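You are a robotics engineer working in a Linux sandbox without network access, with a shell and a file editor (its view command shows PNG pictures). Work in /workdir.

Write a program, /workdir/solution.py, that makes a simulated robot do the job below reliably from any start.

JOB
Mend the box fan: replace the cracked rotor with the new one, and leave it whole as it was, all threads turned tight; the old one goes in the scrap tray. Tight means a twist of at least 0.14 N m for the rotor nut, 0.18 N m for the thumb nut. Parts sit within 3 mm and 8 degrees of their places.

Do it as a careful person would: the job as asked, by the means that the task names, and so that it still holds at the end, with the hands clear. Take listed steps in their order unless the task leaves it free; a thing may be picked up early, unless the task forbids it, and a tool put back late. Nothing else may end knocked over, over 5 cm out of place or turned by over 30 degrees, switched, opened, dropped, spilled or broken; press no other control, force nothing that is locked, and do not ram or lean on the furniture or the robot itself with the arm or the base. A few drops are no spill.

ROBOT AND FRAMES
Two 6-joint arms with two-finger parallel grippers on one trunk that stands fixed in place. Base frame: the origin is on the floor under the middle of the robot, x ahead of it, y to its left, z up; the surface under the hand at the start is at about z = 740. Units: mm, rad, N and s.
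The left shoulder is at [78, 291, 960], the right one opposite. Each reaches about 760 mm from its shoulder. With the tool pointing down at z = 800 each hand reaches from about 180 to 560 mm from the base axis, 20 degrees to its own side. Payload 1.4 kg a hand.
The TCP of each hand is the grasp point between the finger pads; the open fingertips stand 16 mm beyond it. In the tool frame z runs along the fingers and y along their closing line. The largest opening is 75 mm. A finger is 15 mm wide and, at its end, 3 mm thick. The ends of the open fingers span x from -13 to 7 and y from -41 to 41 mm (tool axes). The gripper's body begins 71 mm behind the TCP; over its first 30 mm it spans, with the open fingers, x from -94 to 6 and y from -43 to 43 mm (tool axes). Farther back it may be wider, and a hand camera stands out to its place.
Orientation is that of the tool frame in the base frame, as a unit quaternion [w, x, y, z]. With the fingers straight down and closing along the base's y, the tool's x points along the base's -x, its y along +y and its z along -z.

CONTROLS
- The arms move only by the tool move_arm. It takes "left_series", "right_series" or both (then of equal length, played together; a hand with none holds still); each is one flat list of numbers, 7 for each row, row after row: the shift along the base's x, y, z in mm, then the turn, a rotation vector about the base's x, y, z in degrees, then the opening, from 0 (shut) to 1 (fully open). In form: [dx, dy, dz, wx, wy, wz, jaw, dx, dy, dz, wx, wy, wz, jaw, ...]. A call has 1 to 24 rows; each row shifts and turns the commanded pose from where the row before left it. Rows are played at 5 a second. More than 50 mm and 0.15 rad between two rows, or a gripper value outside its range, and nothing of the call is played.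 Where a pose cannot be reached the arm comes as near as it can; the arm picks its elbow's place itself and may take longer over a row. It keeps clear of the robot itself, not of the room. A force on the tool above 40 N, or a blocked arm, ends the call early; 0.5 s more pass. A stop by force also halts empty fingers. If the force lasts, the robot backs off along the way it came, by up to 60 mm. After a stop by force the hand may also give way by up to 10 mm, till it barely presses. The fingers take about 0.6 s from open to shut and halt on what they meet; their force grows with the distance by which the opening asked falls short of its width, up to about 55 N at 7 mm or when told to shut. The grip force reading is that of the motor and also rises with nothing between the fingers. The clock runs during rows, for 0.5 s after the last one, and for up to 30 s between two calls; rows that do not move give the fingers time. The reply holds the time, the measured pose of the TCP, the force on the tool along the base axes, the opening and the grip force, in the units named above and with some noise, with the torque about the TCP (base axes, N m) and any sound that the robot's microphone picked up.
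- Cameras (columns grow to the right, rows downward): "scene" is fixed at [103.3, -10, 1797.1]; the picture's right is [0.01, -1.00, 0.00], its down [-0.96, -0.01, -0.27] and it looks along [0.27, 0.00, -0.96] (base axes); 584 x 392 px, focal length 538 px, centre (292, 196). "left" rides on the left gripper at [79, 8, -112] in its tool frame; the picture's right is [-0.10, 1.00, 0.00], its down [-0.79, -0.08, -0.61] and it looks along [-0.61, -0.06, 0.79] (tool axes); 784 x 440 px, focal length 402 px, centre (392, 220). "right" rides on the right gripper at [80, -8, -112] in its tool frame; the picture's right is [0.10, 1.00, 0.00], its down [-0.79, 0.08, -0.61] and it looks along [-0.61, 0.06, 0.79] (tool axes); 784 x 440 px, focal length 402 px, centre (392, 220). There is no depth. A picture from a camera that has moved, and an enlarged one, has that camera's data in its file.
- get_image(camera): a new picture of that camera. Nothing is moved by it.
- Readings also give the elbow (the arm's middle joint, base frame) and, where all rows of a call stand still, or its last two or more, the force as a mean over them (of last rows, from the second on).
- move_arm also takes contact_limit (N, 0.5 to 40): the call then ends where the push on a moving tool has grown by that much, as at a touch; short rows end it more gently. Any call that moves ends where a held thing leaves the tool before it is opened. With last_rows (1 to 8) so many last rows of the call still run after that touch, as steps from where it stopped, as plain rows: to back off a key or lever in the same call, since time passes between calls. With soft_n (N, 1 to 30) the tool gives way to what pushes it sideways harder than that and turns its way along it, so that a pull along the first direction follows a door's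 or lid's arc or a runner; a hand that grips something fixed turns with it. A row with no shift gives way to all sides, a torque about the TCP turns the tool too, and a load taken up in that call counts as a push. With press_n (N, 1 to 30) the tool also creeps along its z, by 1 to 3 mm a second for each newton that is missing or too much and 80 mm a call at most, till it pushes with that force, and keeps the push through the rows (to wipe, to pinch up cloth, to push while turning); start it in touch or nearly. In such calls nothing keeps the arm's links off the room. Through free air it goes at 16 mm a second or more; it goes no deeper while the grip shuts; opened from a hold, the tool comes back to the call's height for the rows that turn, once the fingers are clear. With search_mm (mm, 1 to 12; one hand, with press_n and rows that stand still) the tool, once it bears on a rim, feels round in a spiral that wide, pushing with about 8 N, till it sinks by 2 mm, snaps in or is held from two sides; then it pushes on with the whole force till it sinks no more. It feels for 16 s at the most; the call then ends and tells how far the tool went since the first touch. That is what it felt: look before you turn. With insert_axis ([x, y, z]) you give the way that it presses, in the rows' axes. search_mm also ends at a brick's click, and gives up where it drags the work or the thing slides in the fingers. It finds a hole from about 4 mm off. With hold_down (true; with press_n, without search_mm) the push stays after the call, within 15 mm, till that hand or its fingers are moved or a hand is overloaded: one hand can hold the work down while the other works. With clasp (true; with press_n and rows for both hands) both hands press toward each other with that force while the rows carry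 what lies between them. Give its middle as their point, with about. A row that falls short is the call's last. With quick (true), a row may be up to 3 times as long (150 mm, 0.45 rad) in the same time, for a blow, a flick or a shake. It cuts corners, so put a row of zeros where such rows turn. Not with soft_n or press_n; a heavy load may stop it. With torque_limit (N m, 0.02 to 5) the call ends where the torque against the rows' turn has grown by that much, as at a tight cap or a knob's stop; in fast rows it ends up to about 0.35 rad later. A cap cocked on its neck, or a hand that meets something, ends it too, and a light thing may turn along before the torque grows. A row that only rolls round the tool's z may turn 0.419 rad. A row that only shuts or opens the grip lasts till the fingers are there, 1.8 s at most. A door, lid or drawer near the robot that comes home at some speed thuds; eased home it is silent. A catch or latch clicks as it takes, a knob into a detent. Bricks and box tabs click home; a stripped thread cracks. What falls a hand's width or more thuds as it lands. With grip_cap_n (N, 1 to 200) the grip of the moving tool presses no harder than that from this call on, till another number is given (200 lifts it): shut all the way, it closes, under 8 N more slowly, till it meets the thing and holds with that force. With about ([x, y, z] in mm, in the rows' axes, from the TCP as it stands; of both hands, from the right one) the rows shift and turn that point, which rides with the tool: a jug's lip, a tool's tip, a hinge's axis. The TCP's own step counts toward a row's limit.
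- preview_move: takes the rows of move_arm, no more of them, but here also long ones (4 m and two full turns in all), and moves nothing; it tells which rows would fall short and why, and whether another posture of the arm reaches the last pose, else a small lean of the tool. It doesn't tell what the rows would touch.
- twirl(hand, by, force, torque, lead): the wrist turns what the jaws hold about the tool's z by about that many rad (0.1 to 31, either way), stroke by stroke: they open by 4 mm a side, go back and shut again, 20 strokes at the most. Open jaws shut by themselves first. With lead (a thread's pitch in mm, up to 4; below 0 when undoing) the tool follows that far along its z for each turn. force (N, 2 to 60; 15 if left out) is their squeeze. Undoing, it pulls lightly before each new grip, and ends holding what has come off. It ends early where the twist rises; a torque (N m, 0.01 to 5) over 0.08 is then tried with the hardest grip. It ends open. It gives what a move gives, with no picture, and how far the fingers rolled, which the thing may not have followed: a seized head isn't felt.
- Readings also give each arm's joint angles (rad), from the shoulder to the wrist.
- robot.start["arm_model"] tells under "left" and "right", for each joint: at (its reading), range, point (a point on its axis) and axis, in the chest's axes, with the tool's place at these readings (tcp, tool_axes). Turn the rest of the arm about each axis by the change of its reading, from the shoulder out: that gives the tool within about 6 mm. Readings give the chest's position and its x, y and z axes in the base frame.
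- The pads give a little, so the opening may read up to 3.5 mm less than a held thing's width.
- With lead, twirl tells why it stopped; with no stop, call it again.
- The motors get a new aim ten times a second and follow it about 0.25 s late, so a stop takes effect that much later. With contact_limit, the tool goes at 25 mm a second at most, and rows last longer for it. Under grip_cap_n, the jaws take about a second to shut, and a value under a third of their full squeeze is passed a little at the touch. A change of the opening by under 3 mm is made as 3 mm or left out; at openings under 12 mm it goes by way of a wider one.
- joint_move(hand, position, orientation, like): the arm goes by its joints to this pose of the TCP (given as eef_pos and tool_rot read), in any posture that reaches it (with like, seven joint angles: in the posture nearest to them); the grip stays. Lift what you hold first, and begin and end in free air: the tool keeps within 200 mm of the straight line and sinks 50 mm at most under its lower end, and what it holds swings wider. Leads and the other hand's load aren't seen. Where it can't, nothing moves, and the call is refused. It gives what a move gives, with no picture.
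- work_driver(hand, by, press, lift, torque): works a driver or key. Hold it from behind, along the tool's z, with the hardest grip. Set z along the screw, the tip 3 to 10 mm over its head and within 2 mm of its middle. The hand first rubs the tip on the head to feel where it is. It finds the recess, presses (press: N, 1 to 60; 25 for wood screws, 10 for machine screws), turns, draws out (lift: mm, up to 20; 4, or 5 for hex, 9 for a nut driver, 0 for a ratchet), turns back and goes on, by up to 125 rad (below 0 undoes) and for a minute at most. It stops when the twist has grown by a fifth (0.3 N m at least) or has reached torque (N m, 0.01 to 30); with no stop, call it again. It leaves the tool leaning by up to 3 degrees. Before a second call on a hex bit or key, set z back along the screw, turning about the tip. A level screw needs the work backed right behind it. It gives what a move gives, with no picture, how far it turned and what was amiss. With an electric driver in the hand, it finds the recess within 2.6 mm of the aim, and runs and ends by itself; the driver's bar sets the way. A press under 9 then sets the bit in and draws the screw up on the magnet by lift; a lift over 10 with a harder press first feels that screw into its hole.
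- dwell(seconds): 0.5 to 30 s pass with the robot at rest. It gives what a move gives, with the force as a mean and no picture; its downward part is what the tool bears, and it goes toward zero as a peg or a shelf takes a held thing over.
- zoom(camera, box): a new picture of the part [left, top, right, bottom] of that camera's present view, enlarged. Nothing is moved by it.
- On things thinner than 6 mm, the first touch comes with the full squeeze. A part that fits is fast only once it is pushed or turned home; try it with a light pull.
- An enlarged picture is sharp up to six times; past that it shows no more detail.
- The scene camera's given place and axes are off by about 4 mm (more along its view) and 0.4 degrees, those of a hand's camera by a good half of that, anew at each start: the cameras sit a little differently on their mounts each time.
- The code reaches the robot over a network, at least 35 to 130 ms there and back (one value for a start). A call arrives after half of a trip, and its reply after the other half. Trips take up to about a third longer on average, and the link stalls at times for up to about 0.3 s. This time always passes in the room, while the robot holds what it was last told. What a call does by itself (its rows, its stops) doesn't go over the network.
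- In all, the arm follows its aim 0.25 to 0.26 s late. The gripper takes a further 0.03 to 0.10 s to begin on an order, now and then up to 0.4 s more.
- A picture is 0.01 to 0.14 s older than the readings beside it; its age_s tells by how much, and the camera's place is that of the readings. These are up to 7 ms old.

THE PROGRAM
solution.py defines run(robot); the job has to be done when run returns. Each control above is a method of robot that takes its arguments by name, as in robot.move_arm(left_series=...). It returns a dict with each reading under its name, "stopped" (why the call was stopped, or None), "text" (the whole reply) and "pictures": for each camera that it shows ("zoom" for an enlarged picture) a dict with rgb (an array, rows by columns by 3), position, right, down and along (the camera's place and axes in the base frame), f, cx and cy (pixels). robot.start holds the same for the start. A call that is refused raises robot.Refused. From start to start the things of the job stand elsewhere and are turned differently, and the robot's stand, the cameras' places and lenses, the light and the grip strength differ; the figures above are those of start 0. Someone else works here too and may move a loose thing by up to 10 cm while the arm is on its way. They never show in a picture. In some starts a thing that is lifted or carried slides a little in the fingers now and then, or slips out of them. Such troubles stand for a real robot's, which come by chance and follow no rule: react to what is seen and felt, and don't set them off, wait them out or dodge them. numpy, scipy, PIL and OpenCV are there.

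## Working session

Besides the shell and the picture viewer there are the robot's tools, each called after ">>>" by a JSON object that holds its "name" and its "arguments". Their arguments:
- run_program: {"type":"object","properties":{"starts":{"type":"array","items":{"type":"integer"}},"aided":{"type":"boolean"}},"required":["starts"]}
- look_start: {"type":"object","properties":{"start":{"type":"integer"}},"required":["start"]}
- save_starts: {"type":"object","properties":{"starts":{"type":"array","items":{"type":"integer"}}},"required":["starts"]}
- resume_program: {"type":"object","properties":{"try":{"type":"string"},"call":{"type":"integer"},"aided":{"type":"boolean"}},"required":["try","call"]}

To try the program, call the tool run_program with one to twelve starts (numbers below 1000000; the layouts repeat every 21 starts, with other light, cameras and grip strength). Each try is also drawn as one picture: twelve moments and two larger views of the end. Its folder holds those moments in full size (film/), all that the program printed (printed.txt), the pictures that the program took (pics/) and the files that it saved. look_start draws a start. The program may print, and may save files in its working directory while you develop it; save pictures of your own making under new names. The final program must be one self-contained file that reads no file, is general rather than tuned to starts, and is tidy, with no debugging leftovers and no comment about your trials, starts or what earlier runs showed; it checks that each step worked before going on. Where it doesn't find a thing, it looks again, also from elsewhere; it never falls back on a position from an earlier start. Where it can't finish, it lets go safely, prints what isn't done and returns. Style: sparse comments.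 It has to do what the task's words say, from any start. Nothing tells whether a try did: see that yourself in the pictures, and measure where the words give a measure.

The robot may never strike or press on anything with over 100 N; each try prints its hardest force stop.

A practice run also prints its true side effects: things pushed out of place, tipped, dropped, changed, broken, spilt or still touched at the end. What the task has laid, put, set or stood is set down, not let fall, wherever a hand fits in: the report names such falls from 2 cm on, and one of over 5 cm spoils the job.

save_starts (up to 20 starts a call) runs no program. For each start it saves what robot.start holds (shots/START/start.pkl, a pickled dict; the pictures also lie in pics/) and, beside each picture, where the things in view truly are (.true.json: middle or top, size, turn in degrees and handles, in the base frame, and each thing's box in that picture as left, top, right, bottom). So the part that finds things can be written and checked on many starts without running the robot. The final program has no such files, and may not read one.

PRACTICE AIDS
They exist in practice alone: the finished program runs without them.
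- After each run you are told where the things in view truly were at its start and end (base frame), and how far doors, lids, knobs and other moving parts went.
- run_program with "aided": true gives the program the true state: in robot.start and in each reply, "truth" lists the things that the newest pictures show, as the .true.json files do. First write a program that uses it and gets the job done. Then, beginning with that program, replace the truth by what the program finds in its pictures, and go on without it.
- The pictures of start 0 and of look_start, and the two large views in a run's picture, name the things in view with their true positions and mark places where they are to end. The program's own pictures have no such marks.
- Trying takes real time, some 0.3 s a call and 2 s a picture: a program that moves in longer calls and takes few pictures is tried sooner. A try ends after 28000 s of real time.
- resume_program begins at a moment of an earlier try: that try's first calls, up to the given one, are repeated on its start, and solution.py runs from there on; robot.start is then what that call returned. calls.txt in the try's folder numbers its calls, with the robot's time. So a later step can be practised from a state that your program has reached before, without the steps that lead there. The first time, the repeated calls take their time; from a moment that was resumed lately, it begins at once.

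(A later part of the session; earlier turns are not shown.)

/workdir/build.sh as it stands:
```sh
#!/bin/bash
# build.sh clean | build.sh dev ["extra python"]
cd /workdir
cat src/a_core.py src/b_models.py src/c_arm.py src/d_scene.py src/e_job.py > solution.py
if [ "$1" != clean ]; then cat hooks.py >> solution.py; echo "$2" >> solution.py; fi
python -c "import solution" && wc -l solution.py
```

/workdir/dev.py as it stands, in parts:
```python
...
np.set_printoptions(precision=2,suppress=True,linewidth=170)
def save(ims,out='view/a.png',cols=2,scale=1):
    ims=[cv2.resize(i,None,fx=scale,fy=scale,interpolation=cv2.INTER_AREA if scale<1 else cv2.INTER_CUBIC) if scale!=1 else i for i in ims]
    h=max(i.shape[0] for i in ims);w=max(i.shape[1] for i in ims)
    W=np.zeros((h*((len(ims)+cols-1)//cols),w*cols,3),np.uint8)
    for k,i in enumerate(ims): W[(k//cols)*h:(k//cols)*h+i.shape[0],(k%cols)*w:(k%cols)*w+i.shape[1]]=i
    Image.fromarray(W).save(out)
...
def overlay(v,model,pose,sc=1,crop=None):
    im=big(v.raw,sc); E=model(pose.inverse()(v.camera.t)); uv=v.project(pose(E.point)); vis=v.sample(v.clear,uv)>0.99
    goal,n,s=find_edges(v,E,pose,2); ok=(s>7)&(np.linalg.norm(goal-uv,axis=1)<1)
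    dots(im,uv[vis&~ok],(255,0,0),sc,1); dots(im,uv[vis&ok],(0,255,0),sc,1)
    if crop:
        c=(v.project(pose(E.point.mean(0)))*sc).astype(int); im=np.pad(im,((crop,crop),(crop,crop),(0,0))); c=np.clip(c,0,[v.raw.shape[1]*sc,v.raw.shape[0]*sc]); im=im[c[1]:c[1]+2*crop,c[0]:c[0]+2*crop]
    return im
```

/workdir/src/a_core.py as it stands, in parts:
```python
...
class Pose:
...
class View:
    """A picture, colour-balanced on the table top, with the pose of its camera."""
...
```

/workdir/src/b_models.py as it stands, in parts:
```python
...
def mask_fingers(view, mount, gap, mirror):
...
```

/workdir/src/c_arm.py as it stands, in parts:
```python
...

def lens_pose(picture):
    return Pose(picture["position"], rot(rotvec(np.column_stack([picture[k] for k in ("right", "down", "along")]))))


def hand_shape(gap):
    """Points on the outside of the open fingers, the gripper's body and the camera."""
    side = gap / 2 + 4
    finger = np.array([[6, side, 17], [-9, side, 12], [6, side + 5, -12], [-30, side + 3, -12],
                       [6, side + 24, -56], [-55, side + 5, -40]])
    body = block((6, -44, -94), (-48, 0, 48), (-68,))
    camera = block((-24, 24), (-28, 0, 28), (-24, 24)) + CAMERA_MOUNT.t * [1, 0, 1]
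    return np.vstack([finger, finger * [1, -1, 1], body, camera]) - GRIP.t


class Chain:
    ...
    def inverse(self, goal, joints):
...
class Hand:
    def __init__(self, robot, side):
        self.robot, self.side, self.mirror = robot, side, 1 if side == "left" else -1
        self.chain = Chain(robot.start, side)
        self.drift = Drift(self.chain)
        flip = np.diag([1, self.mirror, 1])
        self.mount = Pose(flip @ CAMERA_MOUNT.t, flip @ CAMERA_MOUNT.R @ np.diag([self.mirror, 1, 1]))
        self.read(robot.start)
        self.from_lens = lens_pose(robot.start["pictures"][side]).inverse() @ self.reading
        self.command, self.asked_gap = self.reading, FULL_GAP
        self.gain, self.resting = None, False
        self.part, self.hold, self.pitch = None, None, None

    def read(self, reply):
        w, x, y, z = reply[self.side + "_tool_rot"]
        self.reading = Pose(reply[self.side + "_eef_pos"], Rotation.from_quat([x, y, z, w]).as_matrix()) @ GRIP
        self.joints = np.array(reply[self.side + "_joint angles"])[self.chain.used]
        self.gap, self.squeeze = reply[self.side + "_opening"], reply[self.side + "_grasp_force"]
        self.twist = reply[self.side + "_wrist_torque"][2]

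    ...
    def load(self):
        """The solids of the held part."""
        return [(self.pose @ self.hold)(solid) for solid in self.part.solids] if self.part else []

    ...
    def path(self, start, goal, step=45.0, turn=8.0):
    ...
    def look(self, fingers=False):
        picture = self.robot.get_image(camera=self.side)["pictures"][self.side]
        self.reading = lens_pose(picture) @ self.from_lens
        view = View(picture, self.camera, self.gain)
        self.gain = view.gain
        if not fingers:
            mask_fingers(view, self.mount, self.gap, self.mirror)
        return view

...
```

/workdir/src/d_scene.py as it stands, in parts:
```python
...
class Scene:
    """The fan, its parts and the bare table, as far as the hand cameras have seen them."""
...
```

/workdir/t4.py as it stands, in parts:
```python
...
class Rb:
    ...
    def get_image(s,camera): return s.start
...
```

```bash
cd /workdir; cut -c1-220 runs/021_start0/trace.txt | head -130
```

```text
   0    0.0 ==== step 0 g None real 0
   0    0.0 >> prepare 
   4    0.0 look l at [-63.1 156.7 232.4] yaw -0 True 42/216 170/177 innov [-0.  0.  1.] [ 1.3  2.6 -0. ]
   5    0.0 look r at [ -49.4 -142.4  256.1] yaw -1 True 57/195 165/178 innov [-11.5  -5.    2.2] [-0.5  1.2 -1.2]
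   6    3.4    mv r 7 [ -26.7 -299.6  -65.2   -0.8  -15.9    1.1] jaw 75 {'quick': True} F [ 3.3 -2.   1.8] Tz -0.08 gap 74.9 0.1 
   7    4.4    mv l 2 [ 46.9 -42.6 -33.   -0.    5.6 -14.8] jaw 75 {'quick': True} F [-4.4  3.1 -2. ] Tz 0.06 gap 74.9 0.3 
   8    4.4 look l at [-13.  114.5 199.5] yaw -15 True 186/207 innov [ 1.3 -0.3 -0. ] [ 0.2 -0.1  0.1]
   8    4.4   locate True 105/134 new rotor at [  6.5 314.    0.9] yaw 0.9 tilt 0.2 | est-true [ 0.6 -0.1  0.9] yaw -42.0 tilt 0
   8    4.4   locate True 59/71 scrap tray at [  56.9 -299.6    1.6] yaw 0.0 tilt 0.3 | est-true [-3.1  0.4  2.1] yaw -90.0 tilt 0
   9    6.5    mv l 5 [ -8.4 216.7  -0.7   1.1  -0.1  14.7] jaw 75 {'quick': True} F [ 2.5 -0.9  0.2] Tz 0.03 gap 74.9 0.0 
  10    6.5 look l at [-25.1 320.6 200.7] yaw -0 True 58/111 94/107 innov [ 8.9 -2.6  1. ] [-0.1 -0.2 -0.1]
  11    8.0    mv l 3 [ 57.8  77.9  -8.4   1.8 -12.9  10.2] jaw 75 {'quick': True} F [-4.1 -1.2 -1.3] Tz -0.02 gap 74.9 0.1 
  12    8.0 look l at [ 34.9 399.6 190.7] yaw 10 False 0/0 innov [-0.2 -0.5 -0. ] [ 0.1 -0.1 -0.1]
  13    9.7    mv l 4 [   6.4 -157.2   29.2    1.6    4.8  -45. ] jaw 75 {'quick': True} F [-3.8  0.8 -2. ] Tz 0.07 gap 74.9 0.1 
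  14    9.7 look l at [ 38.2 245.9 222.9] yaw -35 True 146/160 innov [-1.2 -1.3 -0.3] [-0.   0.  -0.4]
  15   11.6    mv l 5 [-139.2  186.9  -29.4   -3.5  -13.9   34.6] jaw 75 {'quick': True} F [1.9 0.9 0.8] Tz 0.03 gap 74.9 0.2 
  16   13.9    mv r 8 [ 69.8 316.6   8.5  -2.3  22.6  14.9] jaw 75 {'quick': True} F [-5.5 -2.5 -1.9] Tz 0.07 gap 74.9 0.0 
  17   13.9 look r at [  -5.6 -127.7  196.4] yaw 15 True 185/208 innov [ 2.4 -1.9 -1.1] [ 0.5 -0.   0.1]
  18   15.7    mv r 5 [  -1.3 -209.2    2.6   -0.6    0.3  -15.2] jaw 75 {'quick': True} F [ 4.7 -0.6  1.4] Tz 0.02 gap 74.9 0.0 
  19   15.7 look r at [  -3.7 -333.7  204.7] yaw 0 True 88/98 innov [7.5 1.7 1.5] [ 0.1 -0.1  0.1]
  20   17.2    mv r 3 [ 62.1 -70.5 -11.7  -1.2 -12.9 -10.1] jaw 75 {'quick': True} F [-6.4  1.2 -0.9] Tz 0.06 gap 74.9 0.1 
  21   17.2 look r at [  60.1 -401.2  189.2] yaw -10 False 0/0 innov [-0.2  0.2  0.7] [ 0.  0. -0.]
  22   18.8    mv r 4 [ -0.6 151.2  30.8  -1.5   4.8  45. ] jaw 75 {'quick': True} F [-7.6 -2.1 -3.1] Tz 0.0 gap 74.9 0.0 
  23   18.8 look r at [  54.8 -252.8  220.9] yaw 35 True 162/175 innov [-2.   0.  -0.3] [ 0.3  0.1 -0.1]
  23   18.8 ==== step 1 g thumb nut real 17
  23   18.8 >> take_off thumb nut
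  23   18.8 >> loosen thumb nut
  24   22.0    mv r 5 [-127.7 -184.8  -30.     4.5  -13.7  -34.8] jaw 75 {'quick': True} F [ 2.8 -3.3  1.2] Tz 0.08 gap 74.9 0.1 
  25   25.1    mv l 11 [ 152.8 -383.2  -66.2   -2.    -0.7  -34.5] jaw 35 {'quick': True} F [-4.7  2.4 -0.5] Tz 0.02 gap 35.1 0.1 
  26   25.1 look l at [ 54.8  57.5 118.3] yaw -35 True 89/100 innov [-2.2  0.8 -2.4] [ 0.1  0.3 -0.3]
  27   27.1    mv l 6 [  2.4  -6.6   1.4  -5.9   3.  107.9] jaw 35 {'quick': True} F [ 1.5 -1.  -0.4] Tz -0.07 gap 35.1 0.1 
  28   27.1 look l at [ 58.5  57.1 123.2] yaw 74 True 46/47 innov [-0.1 -0.   0. ] [ 0.1 -0.1  0.5]
  29   30.3    mv l 11 [   5.     3.6   -1.1   11.    -6.4 -215.5] jaw 35 {'quick': True} F [ 5.4 -4.5  0. ] Tz 0.05 gap 35.1 0.2 
  30   30.3 look l at [ 56.8  56.4 121. ] yaw -142 True 177/190 innov [-0.6 -0.8 -1.2] [ 0.1 -0.1  0.2]
  31   31.3    mv l 1 [  0.3  -1.3 -24.5  -0.1   0.1  -0.2] jaw 35  F [0.7 0.4 1.3] Tz -0.01 gap 35.1 0.0 
  32   31.3 look l at [57.5 55.6 97.9] yaw -142 True 183/195 innov [-0.2 -1.7  0.1] [-0.2 -0.2  0. ]
  33   32.3    mv l 1 [-0.3  0.9 -0.7  0.1  0.2 -0.2] jaw 35  F [-3.7  1.5 -0.6] Tz 0.01 gap 35.1 0.1 
  34   33.1    mv l 1 [-0.3 -1.  -0.1 -0.1 -0.1  0.1] jaw 35  F [ 0.2 -0.4  0.4] Tz -0.01 gap 35.1 0.1 
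  35   34.7    mv l 5 [  0.3  -0.2 -20.1  -0.   -0.   -0. ] jaw 35 {'contact_limit': 10.0} F [-3.3  2.4  0.8] Tz -0.03 gap 35.1 0.0 
  36   40.4    mv l 23 [-0.   0.   0.6 -0.   0.  -0. ] jaw 35 {'quick': True} F [-4.6  2.2  0.4] Tz 0.06 gap 34.8 0.0 
  37   46.2    mv l 23 [ 0.1  0.2  0.4  0.  -0.1  0. ] jaw 35 {'quick': True} F [-3.5  1.   0.7] Tz 0.04 gap 35.1 0.0 
  38   51.9    mv l 23 [ 0.3 -0.1  0.6  0.   0.   0. ] jaw 35 {'quick': True} F [-5.5  2.3 -0.3] Tz 0.03 gap 35.1 0.1 
  39   51.9 look l at [58.1 54.9 79. ] yaw -143 True 176/180 innov [ 1.1 -2.   0. ] [-0.2 -0.1 -0.3]
  39   51.9   gauge 1.9 count 1.80 34/62 true (array([56., 58., 75.]), -167.0, 0)
  40   57.9    mv l 23 [-1.1  0.1  0.7 -0.   0.1  0.2] jaw 35 {'quick': True} F [-2.5  0.2  1.2] Tz 0.03 gap 35.1 0.1 
  41   63.7    mv l 23 [-0.   0.   0.5 -0.  -0.   0. ] jaw 35 {'quick': True} F [-1.4  1.2 -1.7] Tz 0.05 gap 35.1 0.0 
  42   69.3    mv l 23 [ 0.1  0.1  0.7  0.  -0.  -0. ] jaw 35 {'quick': True} F [-5.9  3.7  0.6] Tz 0.09 gap 35.1 0.0 
  43   69.3 look l at [56.8 54.1 80.7] yaw -143 True 175/190 innov [-0.4 -3.   0.3] [-0.2 -0.2 -0.3]
  43   69.3   gauge 3.6 count 3.60 36/62 true (array([56., 58., 77.]), 114.0, 0)
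  44   75.0    mv l 23 [0.4 0.9 0.3 0.  0.1 0.3] jaw 35 {'quick': True} F [ 0.1  0.5 -0.6] Tz 0.06 gap 34.8 0.1 
  45   80.9    mv l 23 [0.4 0.  0.4 0.  0.  0. ] jaw 35 {'quick': True} F [-5.   3.5  0.6] Tz 0.03 gap 34.8 0.1 
  46   86.6    mv l 23 [ 0.2  0.2  0.6 -0.   0.   0. ] jaw 35 {'quick': True} F [-4.5  3.5  0.3] Tz 0.04 gap 35.1 0.1 
  47   86.6 look l at [56.3 55.  82.6] yaw -142 True 176/191 innov [-1.  -2.1  0.1] [-0.1 -0.   0.4]
  47   86.6   gauge 5.54 count 5.40 48/68 true (array([57., 57., 78.]), 37.0, 0)
  48   92.6    mv l 23 [ 1.   0.   0.5  0.1  0.  -0.4] jaw 35 {'quick': True} F [-5.5  2.8  0.5] Tz 0.04 gap 35.1 0.3 
  49   98.1    mv l 23 [-0.1 -0.1  0.1  0.   0.  -0.1] jaw 35 {'quick': True} F [ 3.9 -2.8  0.7] Tz 0.05 gap 35.1 0.1 
  50  102.6    mv l 17 [-0.1  0.1  0.   0.   0.1 -0. ] jaw 35 {'quick': True} F [-5.7  3.5  0.6] Tz 0.03 gap 35.1 0.0 
  51  102.6 look l at [57.1 56.4 82.8] yaw -142 True 170/187 innov [ 0.5 -1.2  0.1] [-0.2 -0.   0.3]
  51  102.6   gauge 6.08 count 6.00 58/70 true (array([58., 57., 79.]), -113.0, 0)
  51  102.6 >> pick thumb nut left 15 -34.5
  52  104.6    mv l 5 [ -6.1   1.9   1.   -4.7   3.5 107.5] jaw 35 {'quick': True} F [-3.1  3.3 -0.8] Tz -0.06 gap 35.1 0.0 
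  53  104.6 look l at [56.7 58.6 82. ] yaw -35 True 85/88 innov [-0.6  0.8 -0. ] [ 0.  -0.  -0.2]
  54  105.6    mv l 1 [ 0.4 -1.6  0.9  0.  -0.3  0.2] jaw 35  F [ 1.5 -0.2  0.6] Tz -0.04 gap 35.1 0.1 
  55  106.8    mv l 2 [0. 0. 0. 0. 0. 0.] jaw 20  F [-0.2  1.  -0.4] Tz 0.01 gap 23.9 32.0 
  55  106.8 >> draw_off left
  56  108.0    mv l 3 [-0.2  0.2 11.9 -0.1  0.2  0.1] jaw 20 {'contact_limit': 15.0} F [ 1.   0.3 -1. ] Tz -0.03 gap 23.9 32.2 
  57  108.0 look l at [56.5 57.4 94. ] yaw -35 True 96/99 innov [ 0.  -0.3 -0.5] [-0.  -0.1  0. ]
  57  108.0   inspect True 31/34 hold [ 0.  -0.   0.3] [-0.3 -0.1] thumb nut at [56.6 57.3 80.2] yaw 1.8 tilt 0.3 | est-true [-0.4  0.3  0.2] yaw -112.0 tilt 0
  57  108.0 >> park left
  58  109.0    mv l 1 [-0.8  0.6 27.3  0.1 -0.  -0. ] jaw 20  F [ 2.  -0.6 -2. ] Tz -0.03 gap 23.9 31.6 
  59  110.7    mv l 5 [-20.7  97.2 -54.6   0.1   0.4  10.8] jaw 20 {'quick': False} F [-0.5  0.4  0.9] Tz 0.02 gap 23.9 31.9 
  60  110.7 look l at [ 34.8 151.8  70.5] yaw -23 True 127/132 innov [ 0.7 -0.3  0.5] [-0.1 -0.3  0.1]
  60  110.7   inspect True 33/35 hold [-0.1 -0.  -0.7] [-0.7 -0.1] thumb nut at [ 34.8 151.8  55.9] yaw 12.9 tilt 0.7 | est-true [-1.3 -0.2  1.9] yaw -98.0 tilt 1
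  60  110.7 >> set_down left [390. 155. 740.] -23.7
  61  111.8    mv l 1 [ -0.   -0.1 -43.7   0.2   0.4  -0.2] jaw 20  F [-2.7  0.3  1.7] Tz 0.03 gap 23.9 31.8 
  62  111.8 look l at [ 33.6 152.3  28.3] yaw -24 True 47/47 innov [ 0.3 -0.3  0.3] [ 0.1 -0.1 -0.1]
  62  111.8   inspect True 36/37 hold [-0.5 -0.  -1.7] [-0.8 -0. ] thumb nut at [ 33.4 152.4  12.6] yaw 12.5 tilt 0.8 | est-true [-1.8  1.4  1.6] yaw -99.0 tilt 1
  63  113.9    mv l 8 [  0.5  -0.3 -22.8   0.3   0.7   0.1] jaw 20 {'contact_limit': 10.0} F [ 1.6 -0.7  2.6] Tz 0.01 gap 23.9 31.2 ["stopped in row 7 (left hand): the force on the tool changed by as much as was asked; t
  64  115.1    mv l 2 [0. 0. 0. 0. 0. 0.] jaw 42  F [-2.8  1.2  1.2] Tz -0.01 gap 41.9 0.0 
  64  115.1 ==== step 2 g thumb nut real 117
  64  115.1 >> take_off thumb nut
  64  115.1 >> loosen thumb nut
  65  117.0    mv l 3 [ -2.2  -0.1 105.1   0.2   0.1  -0.1] jaw 42  F [ 0.1  0.7 -1.9] Tz -0.01 gap 41.9 0.1 
  66  118.7    mv l 4 [-92.8 -98.7  -0.1  -0.5  -1.2 -21.4] jaw 35 {'quick': True} F [ 3.7 -3.6 -0.7] Tz 0.0 gap 34.8 0.0 
  67  118.7 look l at [-57.1  55.5 116.1] yaw -45 True 175/193 innov [-1.7 -0.7 -2.3] [ 0.2  0.2 -0.4]
  68  119.7    mv l 1 [ 0.9 -0.9  3.9  0.1  0.  -0. ] jaw 35  F [-0.7 -0.2 -2.5] Tz -0.02 gap 34.8 0.1 
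  69  121.5    mv l 6 [ -2.   -4.8  -1.7  -4.3   4.  108. ] jaw 35 {'quick': True} F [-2.7  3.9 -0.4] Tz -0.04 gap 34.8 0.1 
  70  121.5 look l at [-56.9  56.4 122.1] yaw 63 True 102/108 innov [ 1.2 -0.8  0.1] [-0.1 -0.2  0.3]
  71  124.5    mv l 11 [   6.6    3.6   -0.2    8.6   -8.2 -215.4] jaw 35 {'quick': True} F [-2.5  2.8 -0.2] Tz 0.03 gap 34.8 0.1 
  72  124.5 look l at [-58.3  55.2 121.3] yaw -153 True 87/89 innov [-0.1 -0.9 -0.5] [-0.   0.1  0.2]
  73  125.5    mv l 1 [  1.   -0.9 -24.5  -0.2   0.   -0.3] jaw 35  F [-0.1 -1.   1.3] Tz -0.02 gap 34.8 0.1 
  74  125.5 look l at [-57.3  54.5  97.3] yaw -153 True 87/91 innov [-0.1 -2.2 -0.4] [-0.2  0.1 -0.2]
  75  126.4    mv l 1 [ 0.3  1.9 -0.1  0.2  0.   0.1] jaw 35  F [ 0.3 -0.5  0.8] Tz 0.03 gap 34.8 0.1 
  76  127.3    mv l 1 [-0.  -1.1  0.1 -0.  -0.1 -0. ] jaw 35  F [-1.6  1.2  0.8] Tz -0.03 gap 34.8 0.1 
  77  128.7    mv l 4 [  0.3  -0.3 -20.3  -0.   -0.    0. ] jaw 35 {'contact_limit': 10.0} F [0.7 0.4 1. ] Tz -0.01 gap 34.8 0.0 
  78  134.5    mv l 23 [-0.   0.   0.6 -0.   0.  -0. ] jaw 35 {'quick': True} F [-4.8  2.4 -0.4] Tz 0.1 gap 35.1 0.1 
  79  140.0    mv l 23 [-0.3 -0.3  0.6 -0.1  0.   0. ] jaw 35 {'quick': True} F [ 1.3 -1.6 -1.3] Tz 0.04 gap 35.1 0.0 
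  80  145.5    mv l 23 [-0.2  0.1  0.5  0.  -0.1 -0. ] jaw 35 {'quick': True} F [ 3.4 -3.  -0.2] Tz 0.05 gap 35.1 0.1 
  81  145.5 look l at [-57.7  54.9  78.7] yaw -153 False 45/89 45/89 innov [-0.1 -2.  -0.2] [-0.2  0.  -0.1]
  81  145.5   gauge None count 1.80 44/63 true (array([-57.,  57.,  75.]), -166.0, 0)
  82  151.6    mv l 23 [ 0.2  0.   0.6 -0.   0.   0. ] jaw 35 {'quick': True} F [-3.9  3.9  0.2] Tz 0.06 gap 34.8 0.0 
  83  157.2    mv l 23 [ 0.4 -0.   0.4 -0.  -0.1 -0. ] jaw 35 {'quick': True} F [-3.6  3.7  0.4] Tz 0.01 gap 35.1 0.1 
  84  163.1    mv l 23 [-0.1  0.1  0.4  0.1 -0.   0.1] jaw 35 {'quick': True} F [ 1.1 -1.1 -0.2] Tz 0.05 gap 35.1 0.0 
  85  163.1 look l at [-56.3  56.   80.8] yaw -153 True 84/89 innov [ 1.3 -1.2 -0.4] [-0.2 -0.  -0.1]
  85  163.1   gauge 3.96 count 3.60 54/69 true (array([-57.,  57.,  77.]), 119.0, 0)
  86  169.1    mv l 23 [-1.  -0.6  0.7 -0.   0.   0.2] jaw 35 {'quick': True} F [-2.8  3.4  0. ] Tz 0.06 gap 35.1 0.0 
  87  174.7    mv l 23 [-0.1  0.   0.5 -0.1  0.  -0. ] jaw 35 {'quick': True} F [-1.8  0.5  0.3] Tz 0.02 gap 35.1 0.0 
  88  180.4    mv l 23 [0.2 0.  0.6 0.  0.  0. ] jaw 35 {'quick': True} F [-3.1  1.4  0.3] Tz 0.04 gap 35.1 0.1 
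  89  180.4 look l at [-55.6  55.2  83. ] yaw -153 True 86/92 innov [ 0.4 -1.7 -0.1] [-0.2  0.  -0.2]
  89  180.4   gauge 5.83 count 5.40 54/64 true (array([-58.,  56.,  78.]), 45.0, 0)
  90  186.3    mv l 23 [-0.7 -0.4  0.4  0.   0.   0. ] jaw 35 {'quick': True} F [-3.5  2.7  0.5] Tz 0.05 gap 35.1 0.0 
  91  192.0    mv l 23 [ 0.2 -0.1 -0.2 -0.  -0.  -0. ] jaw 35 {'quick': True} F [-1.   0.5  0.6] Tz 0.03 gap 35.1 0.1 
  92  196.5    mv l 17 [ 0.   0.  -0.2  0.   0.  -0. ] jaw 35 {'quick': True} F [ 3.2 -2.3 -0.3] Tz 0.03 gap 35.1 0.1 
  93  196.5 look l at [-56.5  55.   83.6] yaw -153 True 85/90 innov [-0.1 -1.4 -0.2] [-0.   0.1  0.1]
  93  196.5   gauge 6.05 count 6.00 54/65 true (array([-57.,  56.,  79.]), -102.0, 0)
  93  196.5 >> pick thumb nut left 15 -45.1
  94  198.5    mv l 5 [ -5.7   3.4   0.7  -4.2   4.6 107.7] jaw 35 {'quick': True} F [ 3.  -3.3 -1.5] Tz -0.05 gap 35.1 0.1 
  95  198.5 look l at [-57.1  56.9  82.9] yaw -46 True 178/199 innov [-0.8 -0.3 -0.4] [ 0.   0.  -0.6]
  96  199.6    mv l 1 [ 0.2 -0.1  0.3  0.1 -0.3  0.7] jaw 35  F [-1.3  1.5 -0.9] Tz -0.02 gap 35.1 0.0 
  97  200.4    mv l 1 [ 0.4 -0.5  0.6  0.  -0.2  0.2] jaw 35  F [ 0.9  0.1 -1.1] Tz -0.04 gap 35.1 0.0 
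  98  201.2    mv l 1 [ 0.4 -0.3  0.4 -0.1 -0.1  0. ] jaw 35  F [ 0.2  0.9 -0.7] Tz 0.02 gap 35.1 0.0 
  99  202.4    mv l 2 [0. 0. 0. 0. 0. 0.] jaw 20  F [0.7 0.2 0.2] Tz 0.02 gap 23.9 32.3 
  99  202.4 >> draw_off left
 100  203.6    mv l 3 [ 0.3 -0.4 13.2 -0.   0.1  0.2] jaw 20 {'contact_limit': 15.0} F [-0.7  1.5 -2. ] Tz -0.02 gap 23.9 32.4 
 101  203.6 look l at [-55.1  55.6  95.7] yaw -45 True 176/194 innov [ 0.6 -0.2 -0.2] [ 0.  -0.1  0.1]
 101  203.6   inspect True 26/35 hold [-0.8 -0.  -1. ] [-0.5 -0.1] thumb nut at [-55.6  56.   80.7] yaw 2.0 tilt 0.5 | est-true [ 0.3  0.  -0.3] yaw -102.0 tilt 0
 101  203.6 >> park left
 102  204.7    mv l 1 [ 0.9 -0.7 25.8  0.  -0.1 -0. ] jaw 20  F [ 3.3 -2.3 -1.3] Tz -0.04 gap 23.9 32.4 
 103  206.4    mv l 5 [ 19.   99.5 -52.9   0.3   0.5  15.9] jaw 20 {'quick': False} F [-0.7 -0.4  2.5] Tz 0.06 gap 23.9 32.2 
 104  206.4 look l at [-35.  151.7  71.2] yaw -29 True 155/163 innov [ 0.8 -0.9  0.8] [-0.1 -0.3 -0. ]
```

```bash
cd /workdir; cut -c1-220 runs/021_start8/trace.txt | head -50
```

```text
   0    0.0 ==== step 0 g None real 0
   0    0.0 >> prepare 
   4    0.0 look l at [-81.9 112.8 231.3] yaw -0 True 83/207 165/176 innov [-0.2 -0.1 -0.3] [1.4 2.7 0. ]
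   5    0.0 look r at [-75.9 -83.7 277.7] yaw -0 True 202/226 innov [ 5.5 -2.9  3. ] [ 1.2  0.9 -0.4]
   6    2.9    mv r 6 [ -25.1 -250.2  -87.4   -1.6  -14.7    0. ] jaw 75 {'quick': True} F [ 0.2 -0.6 -0.9] Tz -0.04 gap 75.1 0.0 
   7    4.0    mv l 3 [ 67.  108.2 -32.5   1.2   5.2 -14.9] jaw 75 {'quick': True} F [-5.8  3.1 -2.5] Tz 0.07 gap 75.1 0.1 
   8    4.0 look l at [-12.9 218.7 198.9] yaw -15 True 153/170 innov [-0.4  2.5  0.4] [-0.6 -0.1  0.1]
   8    4.0   locate True 242/260 new rotor at [ 12.5 218.    1.4] yaw -7.2 tilt 0.0 | est-true [ 0.5 -0.   1.4] yaw -102.0 tilt 0
   8    4.0   locate True 42/44 scrap tray at [  56.9 -297.2    1.9] yaw 0.2 tilt 0.3 | est-true [-3.1  2.8  2.4] yaw -90.0 tilt 0
   9    6.2    mv l 5 [ -4.9 213.3   0.7   1.6   0.3  14.9] jaw 75 {'quick': True} F [-2.4 -0.7 -0.1] Tz 0.02 gap 75.1 0.1 
  10    6.2 look l at [-14.7 425.9 201. ] yaw -0 False 25/27 innov [0.7 0.5 0.3] [-0.  -0.2  0. ]
  11    7.5    mv l 3 [ 69.1  69.6  -8.    0.8 -13.   10. ] jaw 75 {'quick': True} F [-5.8 -2.9 -0.5] Tz 0.05 gap 75.1 0.0 
  12    7.5 look l at [ 56.9 492.7 190.1] yaw 10 False 0/0 innov [ 0.4 -0.1  0.2] [-0.  -0.1 -0. ]
  13    9.2    mv l 4 [  -1.4 -153.1   29.8    1.9    5.2  -44.7] jaw 75 {'quick': True} F [ 6.4 -1.3  1.3] Tz 0.03 gap 75.1 0.0 
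  14    9.2 look l at [ 49.4 339.7 220.7] yaw -35 True 138/150 innov [-2.5 -0.9  0.4] [ 0.   0.1 -0.3]
  15   11.1    mv l 6 [-129.2  191.7  -29.7   -4.4  -13.6   34.7] jaw 75 {'quick': True} F [3.7 1.5 0.5] Tz 0.04 gap 75.1 0.1 
  16   13.5    mv r 8 [ 78.3 311.7  10.9  -2.8  21.5  14.8] jaw 75 {'quick': True} F [-5.7 -3.1 -2. ] Tz 0.01 gap 75.1 0.1 
  17   13.5 look r at [-21.5 -24.8 199. ] yaw 15 True 144/166 innov [-1.3  0.5 -2.1] [-0.1 -0.   0.2]
  18   15.3    mv r 5 [ -14.2 -209.8    1.4   -0.3    0.6  -15. ] jaw 75 {'quick': True} F [ 2.1 -0.6  0.1] Tz -0.04 gap 75.1 0.0 
  19   15.3 look r at [ -31.4 -234.5  201.7] yaw -0 True 84/192 176/186 innov [ 6.3 -1.2 -0. ] [ 0.1 -0.5  0. ]
  20   16.7    mv r 3 [ 57.  -70.2 -11.1  -1.8 -12.2  -9.8] jaw 75 {'quick': True} F [-4.8  0.6 -1.5] Tz 0.03 gap 75.1 0.1 
  21   16.7 look r at [  27.7 -308.3  190.9] yaw -10 False 12/27 innov [-0.1  0.   0.1] [0.  0.1 0. ]
  22   18.3    mv r 4 [  9.8 148.4  30.6  -0.6   5.2  45. ] jaw 75 {'quick': True} F [-6.1 -1.  -2.3] Tz -0.03 gap 75.1 0.1 
  23   18.3 look r at [  31.5 -156.4  220.7] yaw 35 True 168/185 innov [-1.1  1.3 -0. ] [-0.1  0.1  0.3]
  23   18.3 ==== step 1 g thumb nut real 17
  23   18.3 >> take_off thumb nut
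  23   18.3 >> loosen thumb nut
  24   21.6    mv r 7 [ 23.6 212.1 -99.2   8.6 -13.2   1.7] jaw 35 {'quick': True} F [-4.8 -4.8  0.2] Tz 0.05 gap 35.0 0.1 
  25   21.6 look r at [ 54.2  56.5 123.9] yaw 37 False 26/48 innov [-0.6 -0.2 -0.1] [0.  0.  0.1]
  25   21.6 !! TROUBLE the fan is not where it was
  25   21.6 >> recover
  26   22.5    mv l 1 [0. 0. 0. 0. 0. 0.] jaw 75  F [1.3 1.6 0.6] Tz 0.01 gap 75.1 0.1 
  27   23.2    mv r 1 [0. 0. 0. 0. 0. 0.] jaw 35  F [-1.5 -2.4  0.1] Tz 0.05 gap 35.0 0.0 
  28   24.4    mv r 2 [-1.2  0.   1.1 -0.   0.2  0.3] jaw 45  F [-1.5 -1.2 -0.7] Tz 0.03 gap 44.9 0.0 
  28   24.4 >> take_off thumb nut
  28   24.4 >> loosen thumb nut
  29   26.1    mv l 1 [ 1.5  0.4 -0.3  0.1 -0.2 -0.1] jaw 75 {'quick': True} F [-1.5 -0.2 -0.6] Tz 0.0 gap 75.1 0.0 
  30   27.3    mv r 2 [ 2.2  0.1 -2.1  0.2 -0.3 -0.5] jaw 35 {'quick': True} F [-1.  -1.9  0. ] Tz 0.0 gap 35.0 0.1 
  31   27.3 look r at [ 55.4  57.2 121.9] yaw 37 False 26/47 innov [-0.4 -0.  -0.3] [-0.  0. -0.]
  31   27.3 !! TROUBLE the fan is not where it was
  31   27.3 >> recover
  32   28.2    mv l 1 [0. 0. 0. 0. 0. 0.] jaw 75  F [-2.5 -0.8 -0.6] Tz -0.02 gap 75.1 0.2 
  33   29.0    mv r 1 [0. 0. 0. 0. 0. 0.] jaw 35  F [-2.3 -1.7  0. ] Tz 0.03 gap 35.0 0.0 
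  34   30.1    mv r 2 [-0.5  0.1  0.1  0.1 -0.   0.1] jaw 45  F [-0.1  0.6  1. ] Tz -0.02 gap 44.9 0.1 
  34   30.1 >> take_off thumb nut
  34   30.1 >> loosen thumb nut
  35   32.0    mv l 1 [ 0.5 -0.1 -0.3  0.  -0.2 -0.1] jaw 75 {'quick': True} F [3.  1.2 0.5] Tz 0.0 gap 75.1 0.0 
  36   33.2    mv r 2 [ 1.1 -0.1 -0.2 -0.1  0.1 -0.1] jaw 35 {'quick': True} F [-2.7 -1.7  0. ] Tz -0.02 gap 35.0 0.1 
  37   33.2 look r at [ 56.6  57.9 121. ] yaw 37 False 26/47 innov [-0.1  0.1 -0.2] [-0.  0.  0.]
  37   33.2 !! TROUBLE the fan is not where it was
```

```bash
cd /workdir; cat >> dev.py <<'EOF'
def runlog(name): return pickle.load(open('/workdir/runs/%s/log.pkl'%name,'rb'))
def P(x): return None if x is None else Pose(*x)
def runview(name,l):
    f='/workdir/runs/%s/pics/%03d_%s'%(name,l['call'],l['side']); pic=json.load(open(f+'.json')); pic['rgb']=np.array(Image.open(f+'.png').convert('RGB'))
    v=View(pic,P(l['camera']),l['gain']); v.raw=pic['rgb']; v.pic=pic; mask_fingers(v,P(l['mount']),l['gap'],1 if l['side']=='left' else -1); v.shows_fan=l['shows']; return v
def mkscene(l):
    S=Scene([]); S.fan=P(l['fan'])
    for p,(pose,m,lost,rise) in zip(S.parts,l['parts']): p.pose,p.mounted,p.lost,p.rise=P(pose),m,lost,rise
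    return S
def show(name,calls,cols=2,scale=1,out='view/a.png'):
    L={l['call']:l for l in runlog(name)}; ims=[]
    for c in calls:
        l=L[c]; v=runview(name,l); S=mkscene(l)
        v.raw=overlay(v,S.fan_model,S.fan)
        for k in ('locate','inspect'):
            if k in l and l[k][1] is not None: v.raw=overlay(v,S.parts[l[k][0]].edges,P(l[k][1]))
        cv2.putText(v.raw,str(c),(5,20),0,0.7,(255,255,0),2); ims.append(v.raw)
    save(ims,out,cols,scale); return ims
EOF
cat runs/021_start0/pics/043_left.json; python - <<'EOF'
from dev import *
a=show('021_start0',[32,43,81]); b=show('021_start8',[25]); save(a+b)
EOF
```

```text
cat: runs/021_start0/pics/043_left.json: No such file or directory
Traceback (most recent call last):
  File "<stdin>", line 2, in <module>
  File "/workdir/dev.py", line 42, in show
    l=L[c]; v=runview(name,l); S=mkscene(l)
              ~~~~~~~^^^^^^^^
  File "/workdir/dev.py", line 33, in runview
    f='/workdir/runs/%s/pics/%03d_%s'%(name,l['call'],l['side']); pic=json.load(open(f+'.json')); pic['rgb']=np.array(Image.open(f+'.png').convert('RGB'))
                                                                                ~~~~^^^^^^^^^^^
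FileNotFoundError: [Errno 2] No such file or directory: '/workdir/runs/021_start0/pics/043_left.json'
```

View /workdir/view/a.png

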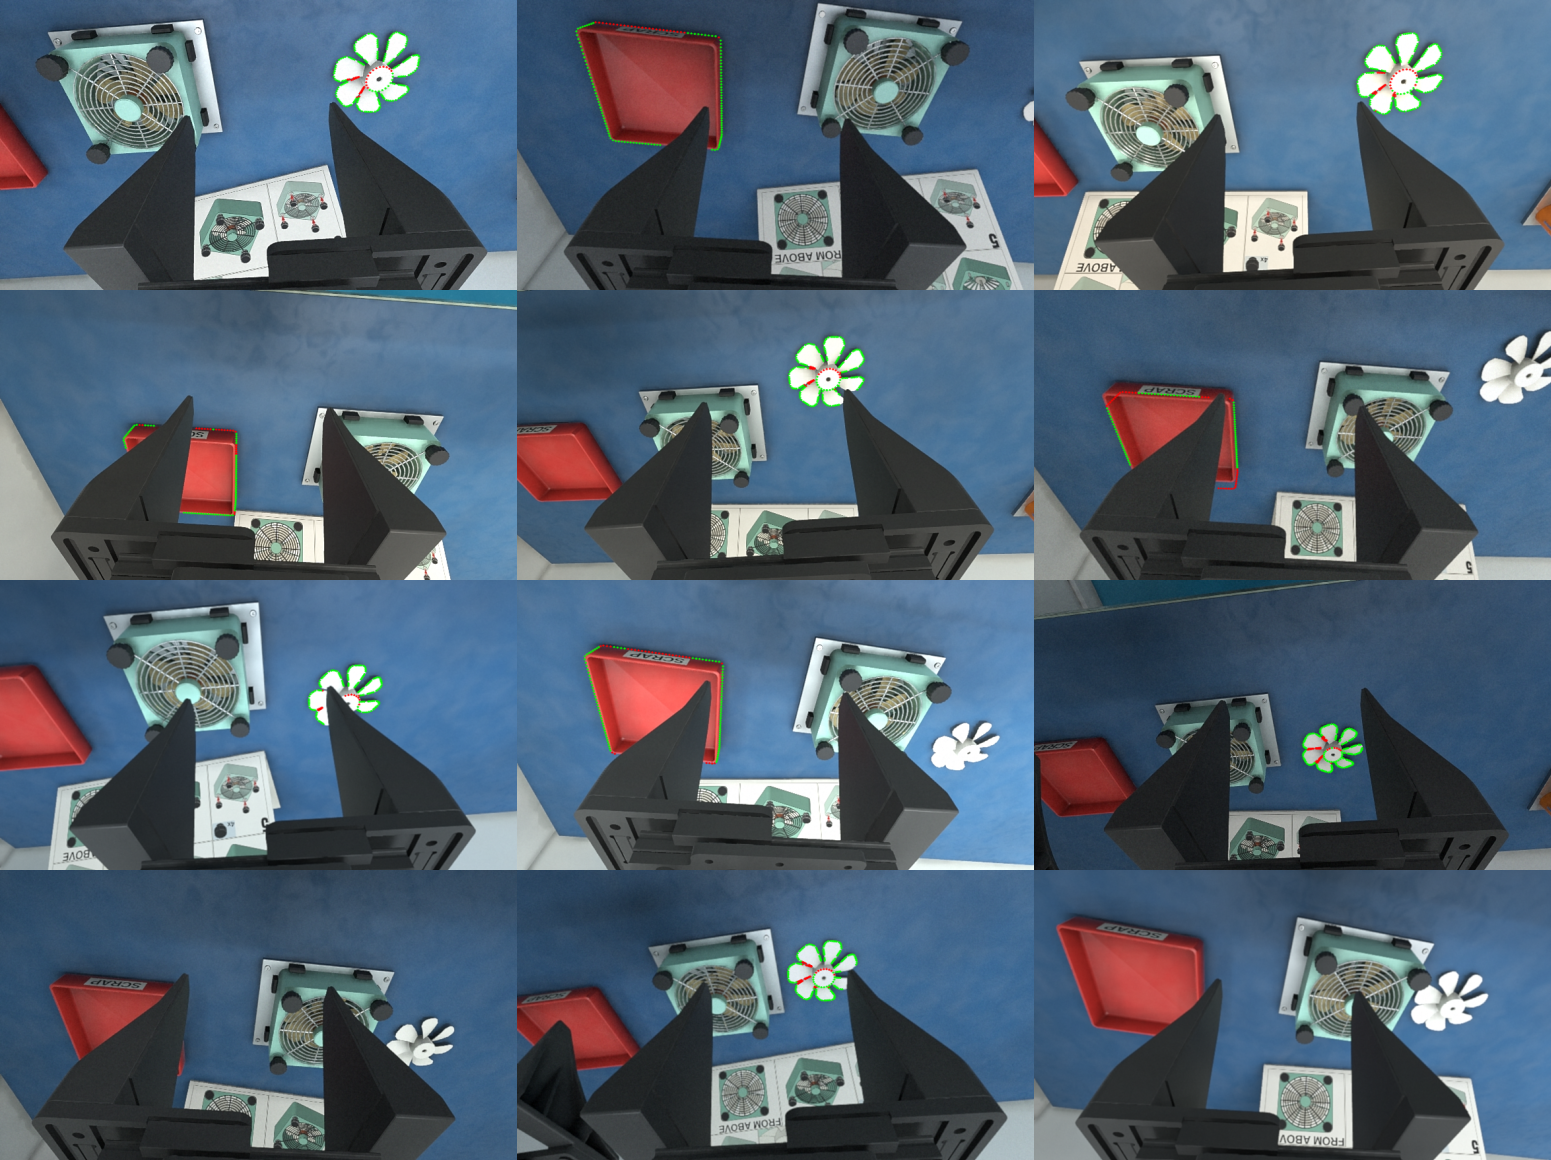

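```bash
cd /workdir; ls runs/021_start0/pics | head -24; ls runs/021_start0/pics | wc -l; cat runs/021_start0/pics/032_left.json; grep -c look runs/021_start0/trace.txt;  ls runs/021_start0/pics | grep png | tr '\n' ' '
```

```text
000_left.json
000_left.png
000_right.json
000_right.png
000_scene.json
000_scene.png
001_left.json
001_left.png
002_right.json
002_right.png
003_left.json
003_left.png
004_left.json
004_left.png
005_right.json
005_right.png
008_left.json
008_left.png
011_left.json
011_left.png
013_left.json
013_left.png
015_left.json
015_left.png
80
{"position": [369.2, -42.2, 962.5], "right": [-0.9267, 0.3743, -0.034], "down": [0.2056, 0.5807, 0.7878], "along": [0.3146, 0.723, -0.615], "f": 401.7, "cx": 392.0, "cy": 220.0, "age_s": 0.123}34
000_left.png 000_right.png 000_scene.png 001_left.png 002_right.png 003_left.png 004_left.png 005_right.png 008_left.png 011_left.png 013_left.png 015_left.png 019_right.png 021_right.png 024_right.png 026_right.png 030_left.png 032_left.png 035_left.png 037_left.png 047_left.png 054_left.png 061_left.png 067_left.png 070_left.png 074_left.png 078_left.png 080_left.png 086_left.png 089_left.png 092_left.png 094_left.png 103_left.png 108_left.png 114_left.png 119_left.png 121_left.png 128_left.png 131_left.png 133_left.png 
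```

```bash
cd /workdir; tail -n 2 runs/021_start0/calls.txt; python - <<'EOF'
s=open('dev.py').read()
s=s.replace("""    f='/workdir/runs/%s/pics/%03d_%s'%(name,l['call'],l['side']); pic""","""    calls=[int(x.split()[0]) for x in open('/workdir/runs/%s/calls.txt'%name) if 'get_image' in x]
    files=sorted([x[:-4] for x in glob.glob('/workdir/runs/%s/pics/*.png'%name) if not os.path.basename(x).startswith('000')],key=lambda x:int(os.path.basename(x).split('_')[0]))
    f=files[calls.index(l['call'])-len(calls)]; pic""")
open('dev.py','w').write(s)
EOF
python - <<'EOF'
from dev import *
a=show('021_start0',[32,43,81]); b=show('021_start8',[25]); save(a+b)
for l in runlog('021_start0')[8:30]:
    v=runview('021_start0',l); print(l['call'],v.pic['age_s'],P(l['pose']).t-P(l['before']).t,P(l['pose']).t-P(l['reading']).t)
EOF
```

```text
109 212.0 s move_arm
110 214.2 s move_arm
21 0.139 [-0.24  0.17  0.68] [-13.64  -3.44   1.51]
23 0.113 [-1.99  0.02 -0.26] [-13.06  -7.05   1.7 ]
26 0.125 [-2.19  0.8  -2.37] [-3.86  0.53 -4.7 ]
28 0.123 [-0.09 -0.02  0.04] [ 0.1   0.8  -2.13]
30 0.124 [-0.6  -0.8  -1.16] [-2.78  3.7  -2.93]
32 0.133 [-0.24 -1.71  0.07] [-2.97  4.28 -2.63]
39 0.117 [ 1.13 -1.96  0.03] [-2.13  4.45 -2.71]
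43 0.121 [-0.42 -3.04  0.34] [-2.47  3.59 -2.39]
47 0.114 [-0.98 -2.09  0.11] [-3.53  3.49 -2.35]
51 0.12 [ 0.46 -1.22  0.12] [-3.13  4.35 -2.32]
53 0.112 [-0.63  0.76 -0.  ] [-4.76  2.43 -3.8 ]
57 0.142 [ 0.   -0.35 -0.54] [-4.73  2.45 -4.17]
60 0.121 [ 0.66 -0.25  0.49] [-3.47 -0.28 -2.04]
62 0.134 [ 0.32 -0.3   0.33] [-4.16  0.28 -1.5 ]
67 0.116 [-1.7  -0.71 -2.29] [-3.81  6.85 -4.03]
70 0.115 [ 1.19 -0.82  0.15] [ 1.59  6.02 -1.65]
72 0.112 [-0.07 -0.88 -0.47] [-1.13  9.55 -2.56]
74 0.112 [-0.06 -2.21 -0.36] [-1.51  9.5  -2.51]
81 0.115 [-0.11 -2.02 -0.17] [-1.74  9.78 -2.25]
85 0.117 [ 1.25 -1.23 -0.36] [-0.58 10.28 -2.52]
89 0.138 [ 0.42 -1.72 -0.08] [-0.19 10.66 -2.61]
93 0.133 [-0.14 -1.44 -0.21] [ 0.1  11.34 -2.95]
```

View /workdir/view/a.png

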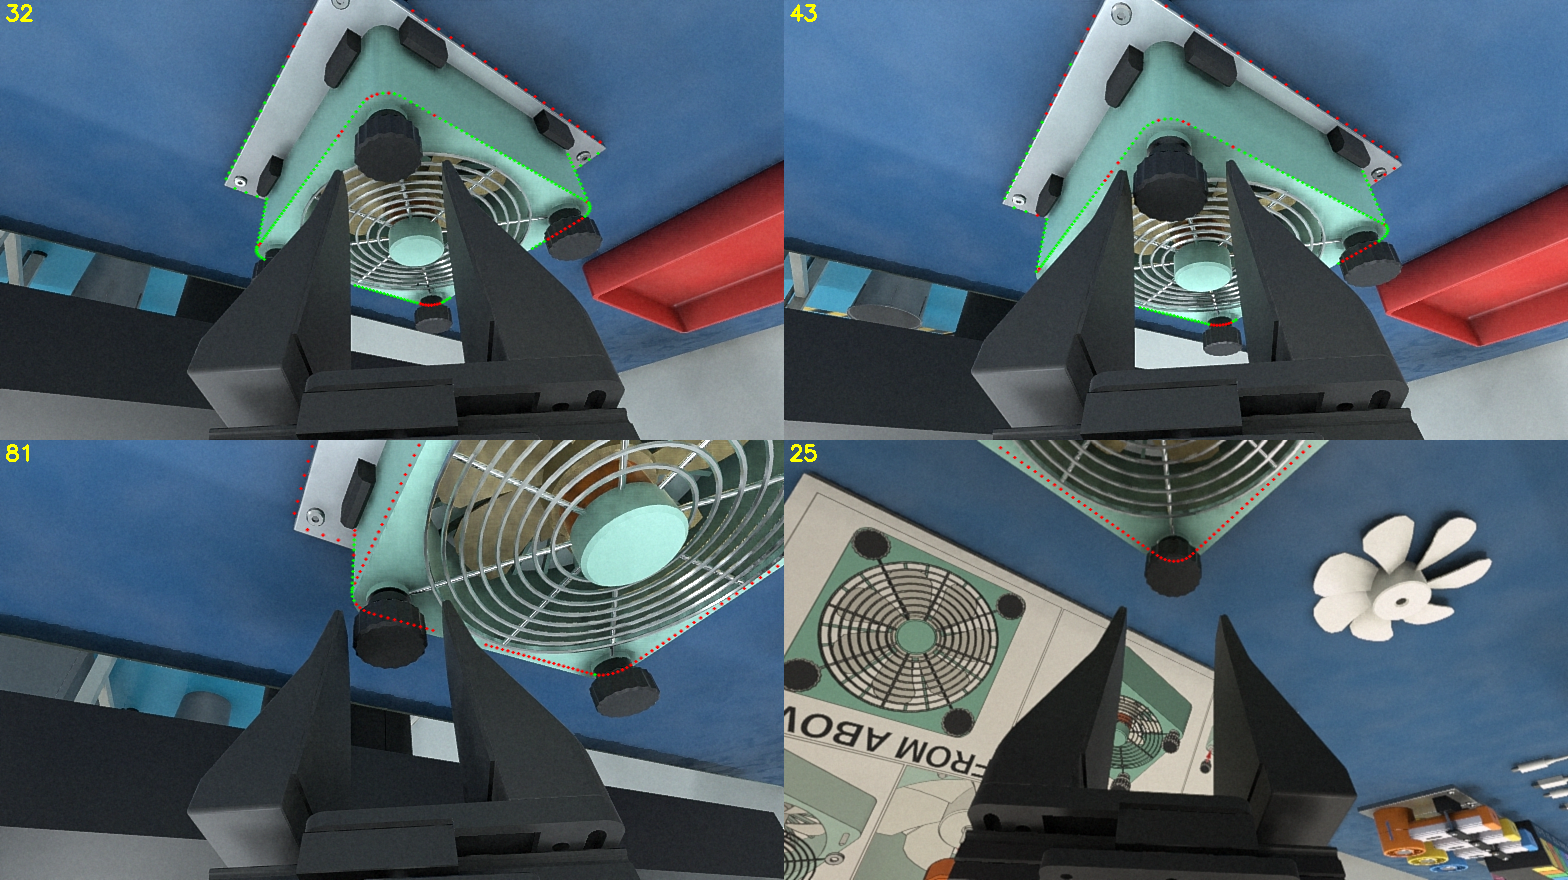

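```bash
cd /workdir; ./build.sh dev '
def run(robot):
    robot=_Proxy(robot)
    J=Job(robot); h=J.hands[0]; J.hands[1].rest()
    for yaw,z in ((-35,862),(74,862),(-142,862),(-142,840),(-142,862),(-90,862),(-142,862)):
        h.travel(aim([415,67,z],yaw,15)); out=[]; r0=h.reading
        for k in range(3):
            h.look(); out.append(h.reading.t-r0.t)
            h.read(robot.dwell(seconds=0.5)); out.append(h.reading.t-r0.t)
        print(yaw,z,*out)
'
```

```text
1597 solution.py
```

>>> {"name": "run_program", "arguments": {"starts": [0], "aided": true}}

```text
start 0: the program ran to its end; ended at 38 s after 50 calls; force stops 0; side effects: none; picture: runs/022_start0/film.png
truly, at the start (base frame, mm): new rotor middle [364.0, 324.0, 751.0], turned -42.0 degrees; wire guard middle [358.0, 10.0, 807.0], turned -90.0 degrees; rotor nut middle [358.0, 10.0, 792.0], turned -90.0 degrees; thumb nut middle [301.0, 67.0, 813.0], turned -90.0 degrees; thumb nut middle [415.0, 67.0, 813.0], turned -90.0 degrees; thumb nut middle [301.0, -47.0, 813.0], turned -90.0 degrees; thumb nut middle [415.0, -47.0, 813.0], turned -90.0 degrees; cracked rotor middle [358.0, 10.0, 773.0], turned -90.0 degrees; scrap tray top [418.0, -290.0, 744.0], turned -90.0 degrees; box fan case middle [358.0, 10.0, 781.0], turned -90.0 degrees; scrap tray middle [418.0, -290.0, 757.0], turned -90.0 degrees; box fan leaflet middle [663.0, 91.0, 873.0], turned -76.0 degrees
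truly, at the end (base frame, mm): new rotor middle [364.0, 324.0, 751.0], turned -42.0 degrees; wire guard middle [358.0, 10.0, 807.0], turned -90.0 degrees; rotor nut middle [358.0, 10.0, 792.0], turned -90.0 degrees; thumb nut middle [301.0, 67.0, 813.0], turned -90.0 degrees; thumb nut middle [415.0, 67.0, 813.0], turned -90.0 degrees; thumb nut middle [301.0, -47.0, 813.0], turned -90.0 degrees; thumb nut middle [415.0, -47.0, 813.0], turned -90.0 degrees; cracked rotor middle [358.0, 10.0, 773.0], turned -90.0 degrees; scrap tray top [418.0, -290.0, 744.0], turned -90.0 degrees; box fan case middle [358.0, 10.0, 781.0], turned -90.0 degrees; box fan leaflet middle [663.0, 91.0, 873.0], turned -76.0 degrees; scrap tray middle [418.0, -290.0, 757.0], turned -90.0 degrees
-35 862 [ 0.6 -0.6 -0. ] [0.1 0.  0. ] [ 0.6 -0.6  0. ] [ 0.1 -0.1  0. ] [ 0.6 -0.7  0. ] [ 0.1 -0.1  0. ]
74 862 [-1.3 -0.7 -0.5] [0.4 0.2 0.1] [-0.9 -0.5 -0.6] [0.4 0.2 0.1] [-1.  -0.5 -0.6] [0.4 0.2 0. ]
-142 862 [ 0.2 -2.2 -0.2] [ 0.  -0.2  0.1] [ 0.2 -2.3 -0.1] [ 0.1 -0.2  0.1] [ 0.3 -2.3 -0.1] [ 0.1 -0.2  0.1]
-142 840 [-0.3 -1.5  0.5] [-0.8  1.2 -0.9] [-0.8 -0.9 -0.9] [-0.8  1.2 -0.9] [-0.8 -0.9 -0.9] [-0.8  1.2 -0.9]
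-142 862 [ 0.1 -2.2 -0.4] [ 0.1 -0.1 -0.2] [ 0.2 -2.3 -0.4] [ 0.1 -0.1 -0.1] [ 0.3 -2.3 -0.3] [ 0.1 -0.1 -0.1]
-90 862 [ 0.5 -1.5  0.2] [-0.2 -0.3  0.3] [ 0.6 -1.4  0.3] [-0.2 -0.3  0.3] [ 0.6 -1.4  0.3] [-0.2 -0.3  0.3]
-142 862 [ 0.3 -2.3  0.1] [ 0.2 -0.5  0.3] [ 0.4 -2.4  0.2] [ 0.2 -0.5  0.3] [ 0.4 -2.4  0.2] [ 0.4 -0.6  0.2]
```

```bash
cd /workdir; python - <<'EOF'
s=open('src/c_arm.py').read()
s=s.replace('''        self.from_lens = lens_pose(robot.start["pictures"][side]).inverse() @ self.reading
''','')
s=s.replace('''        picture = self.robot.get_image(camera=self.side)["pictures"][self.side]
        self.reading = lens_pose(picture) @ self.from_lens
        view = View(picture, self.camera, self.gain)
''','''        view = View(self.robot.get_image(camera=self.side)["pictures"][self.side], self.camera, self.gain)
''')
a=s.index('def lens_pose'); b=s.index('def hand_shape')
s=s[:a]+s[b:]
open('src/c_arm.py','w').write(s)
EOF
python - <<'EOF'
from dev import *
name='021_start0'; L={l['call']:l for l in runlog(name)}; ims=[]
for c in (53,57,60,62,101,104):
    l=L[c]; v=runview(name,l); S=mkscene(l)
    k,pose=(l['inspect'][0],P(l['inspect'][1])) if 'inspect' in l else (0,S.parts[0].pose)
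    v.raw=(255*(v.raw/255.)**0.6).astype(np.uint8)
    ims.append(overlay(v,S.parts[k].edges,pose,5,250))
save(ims,cols=3)
EOF
```

```text
(no output)
```

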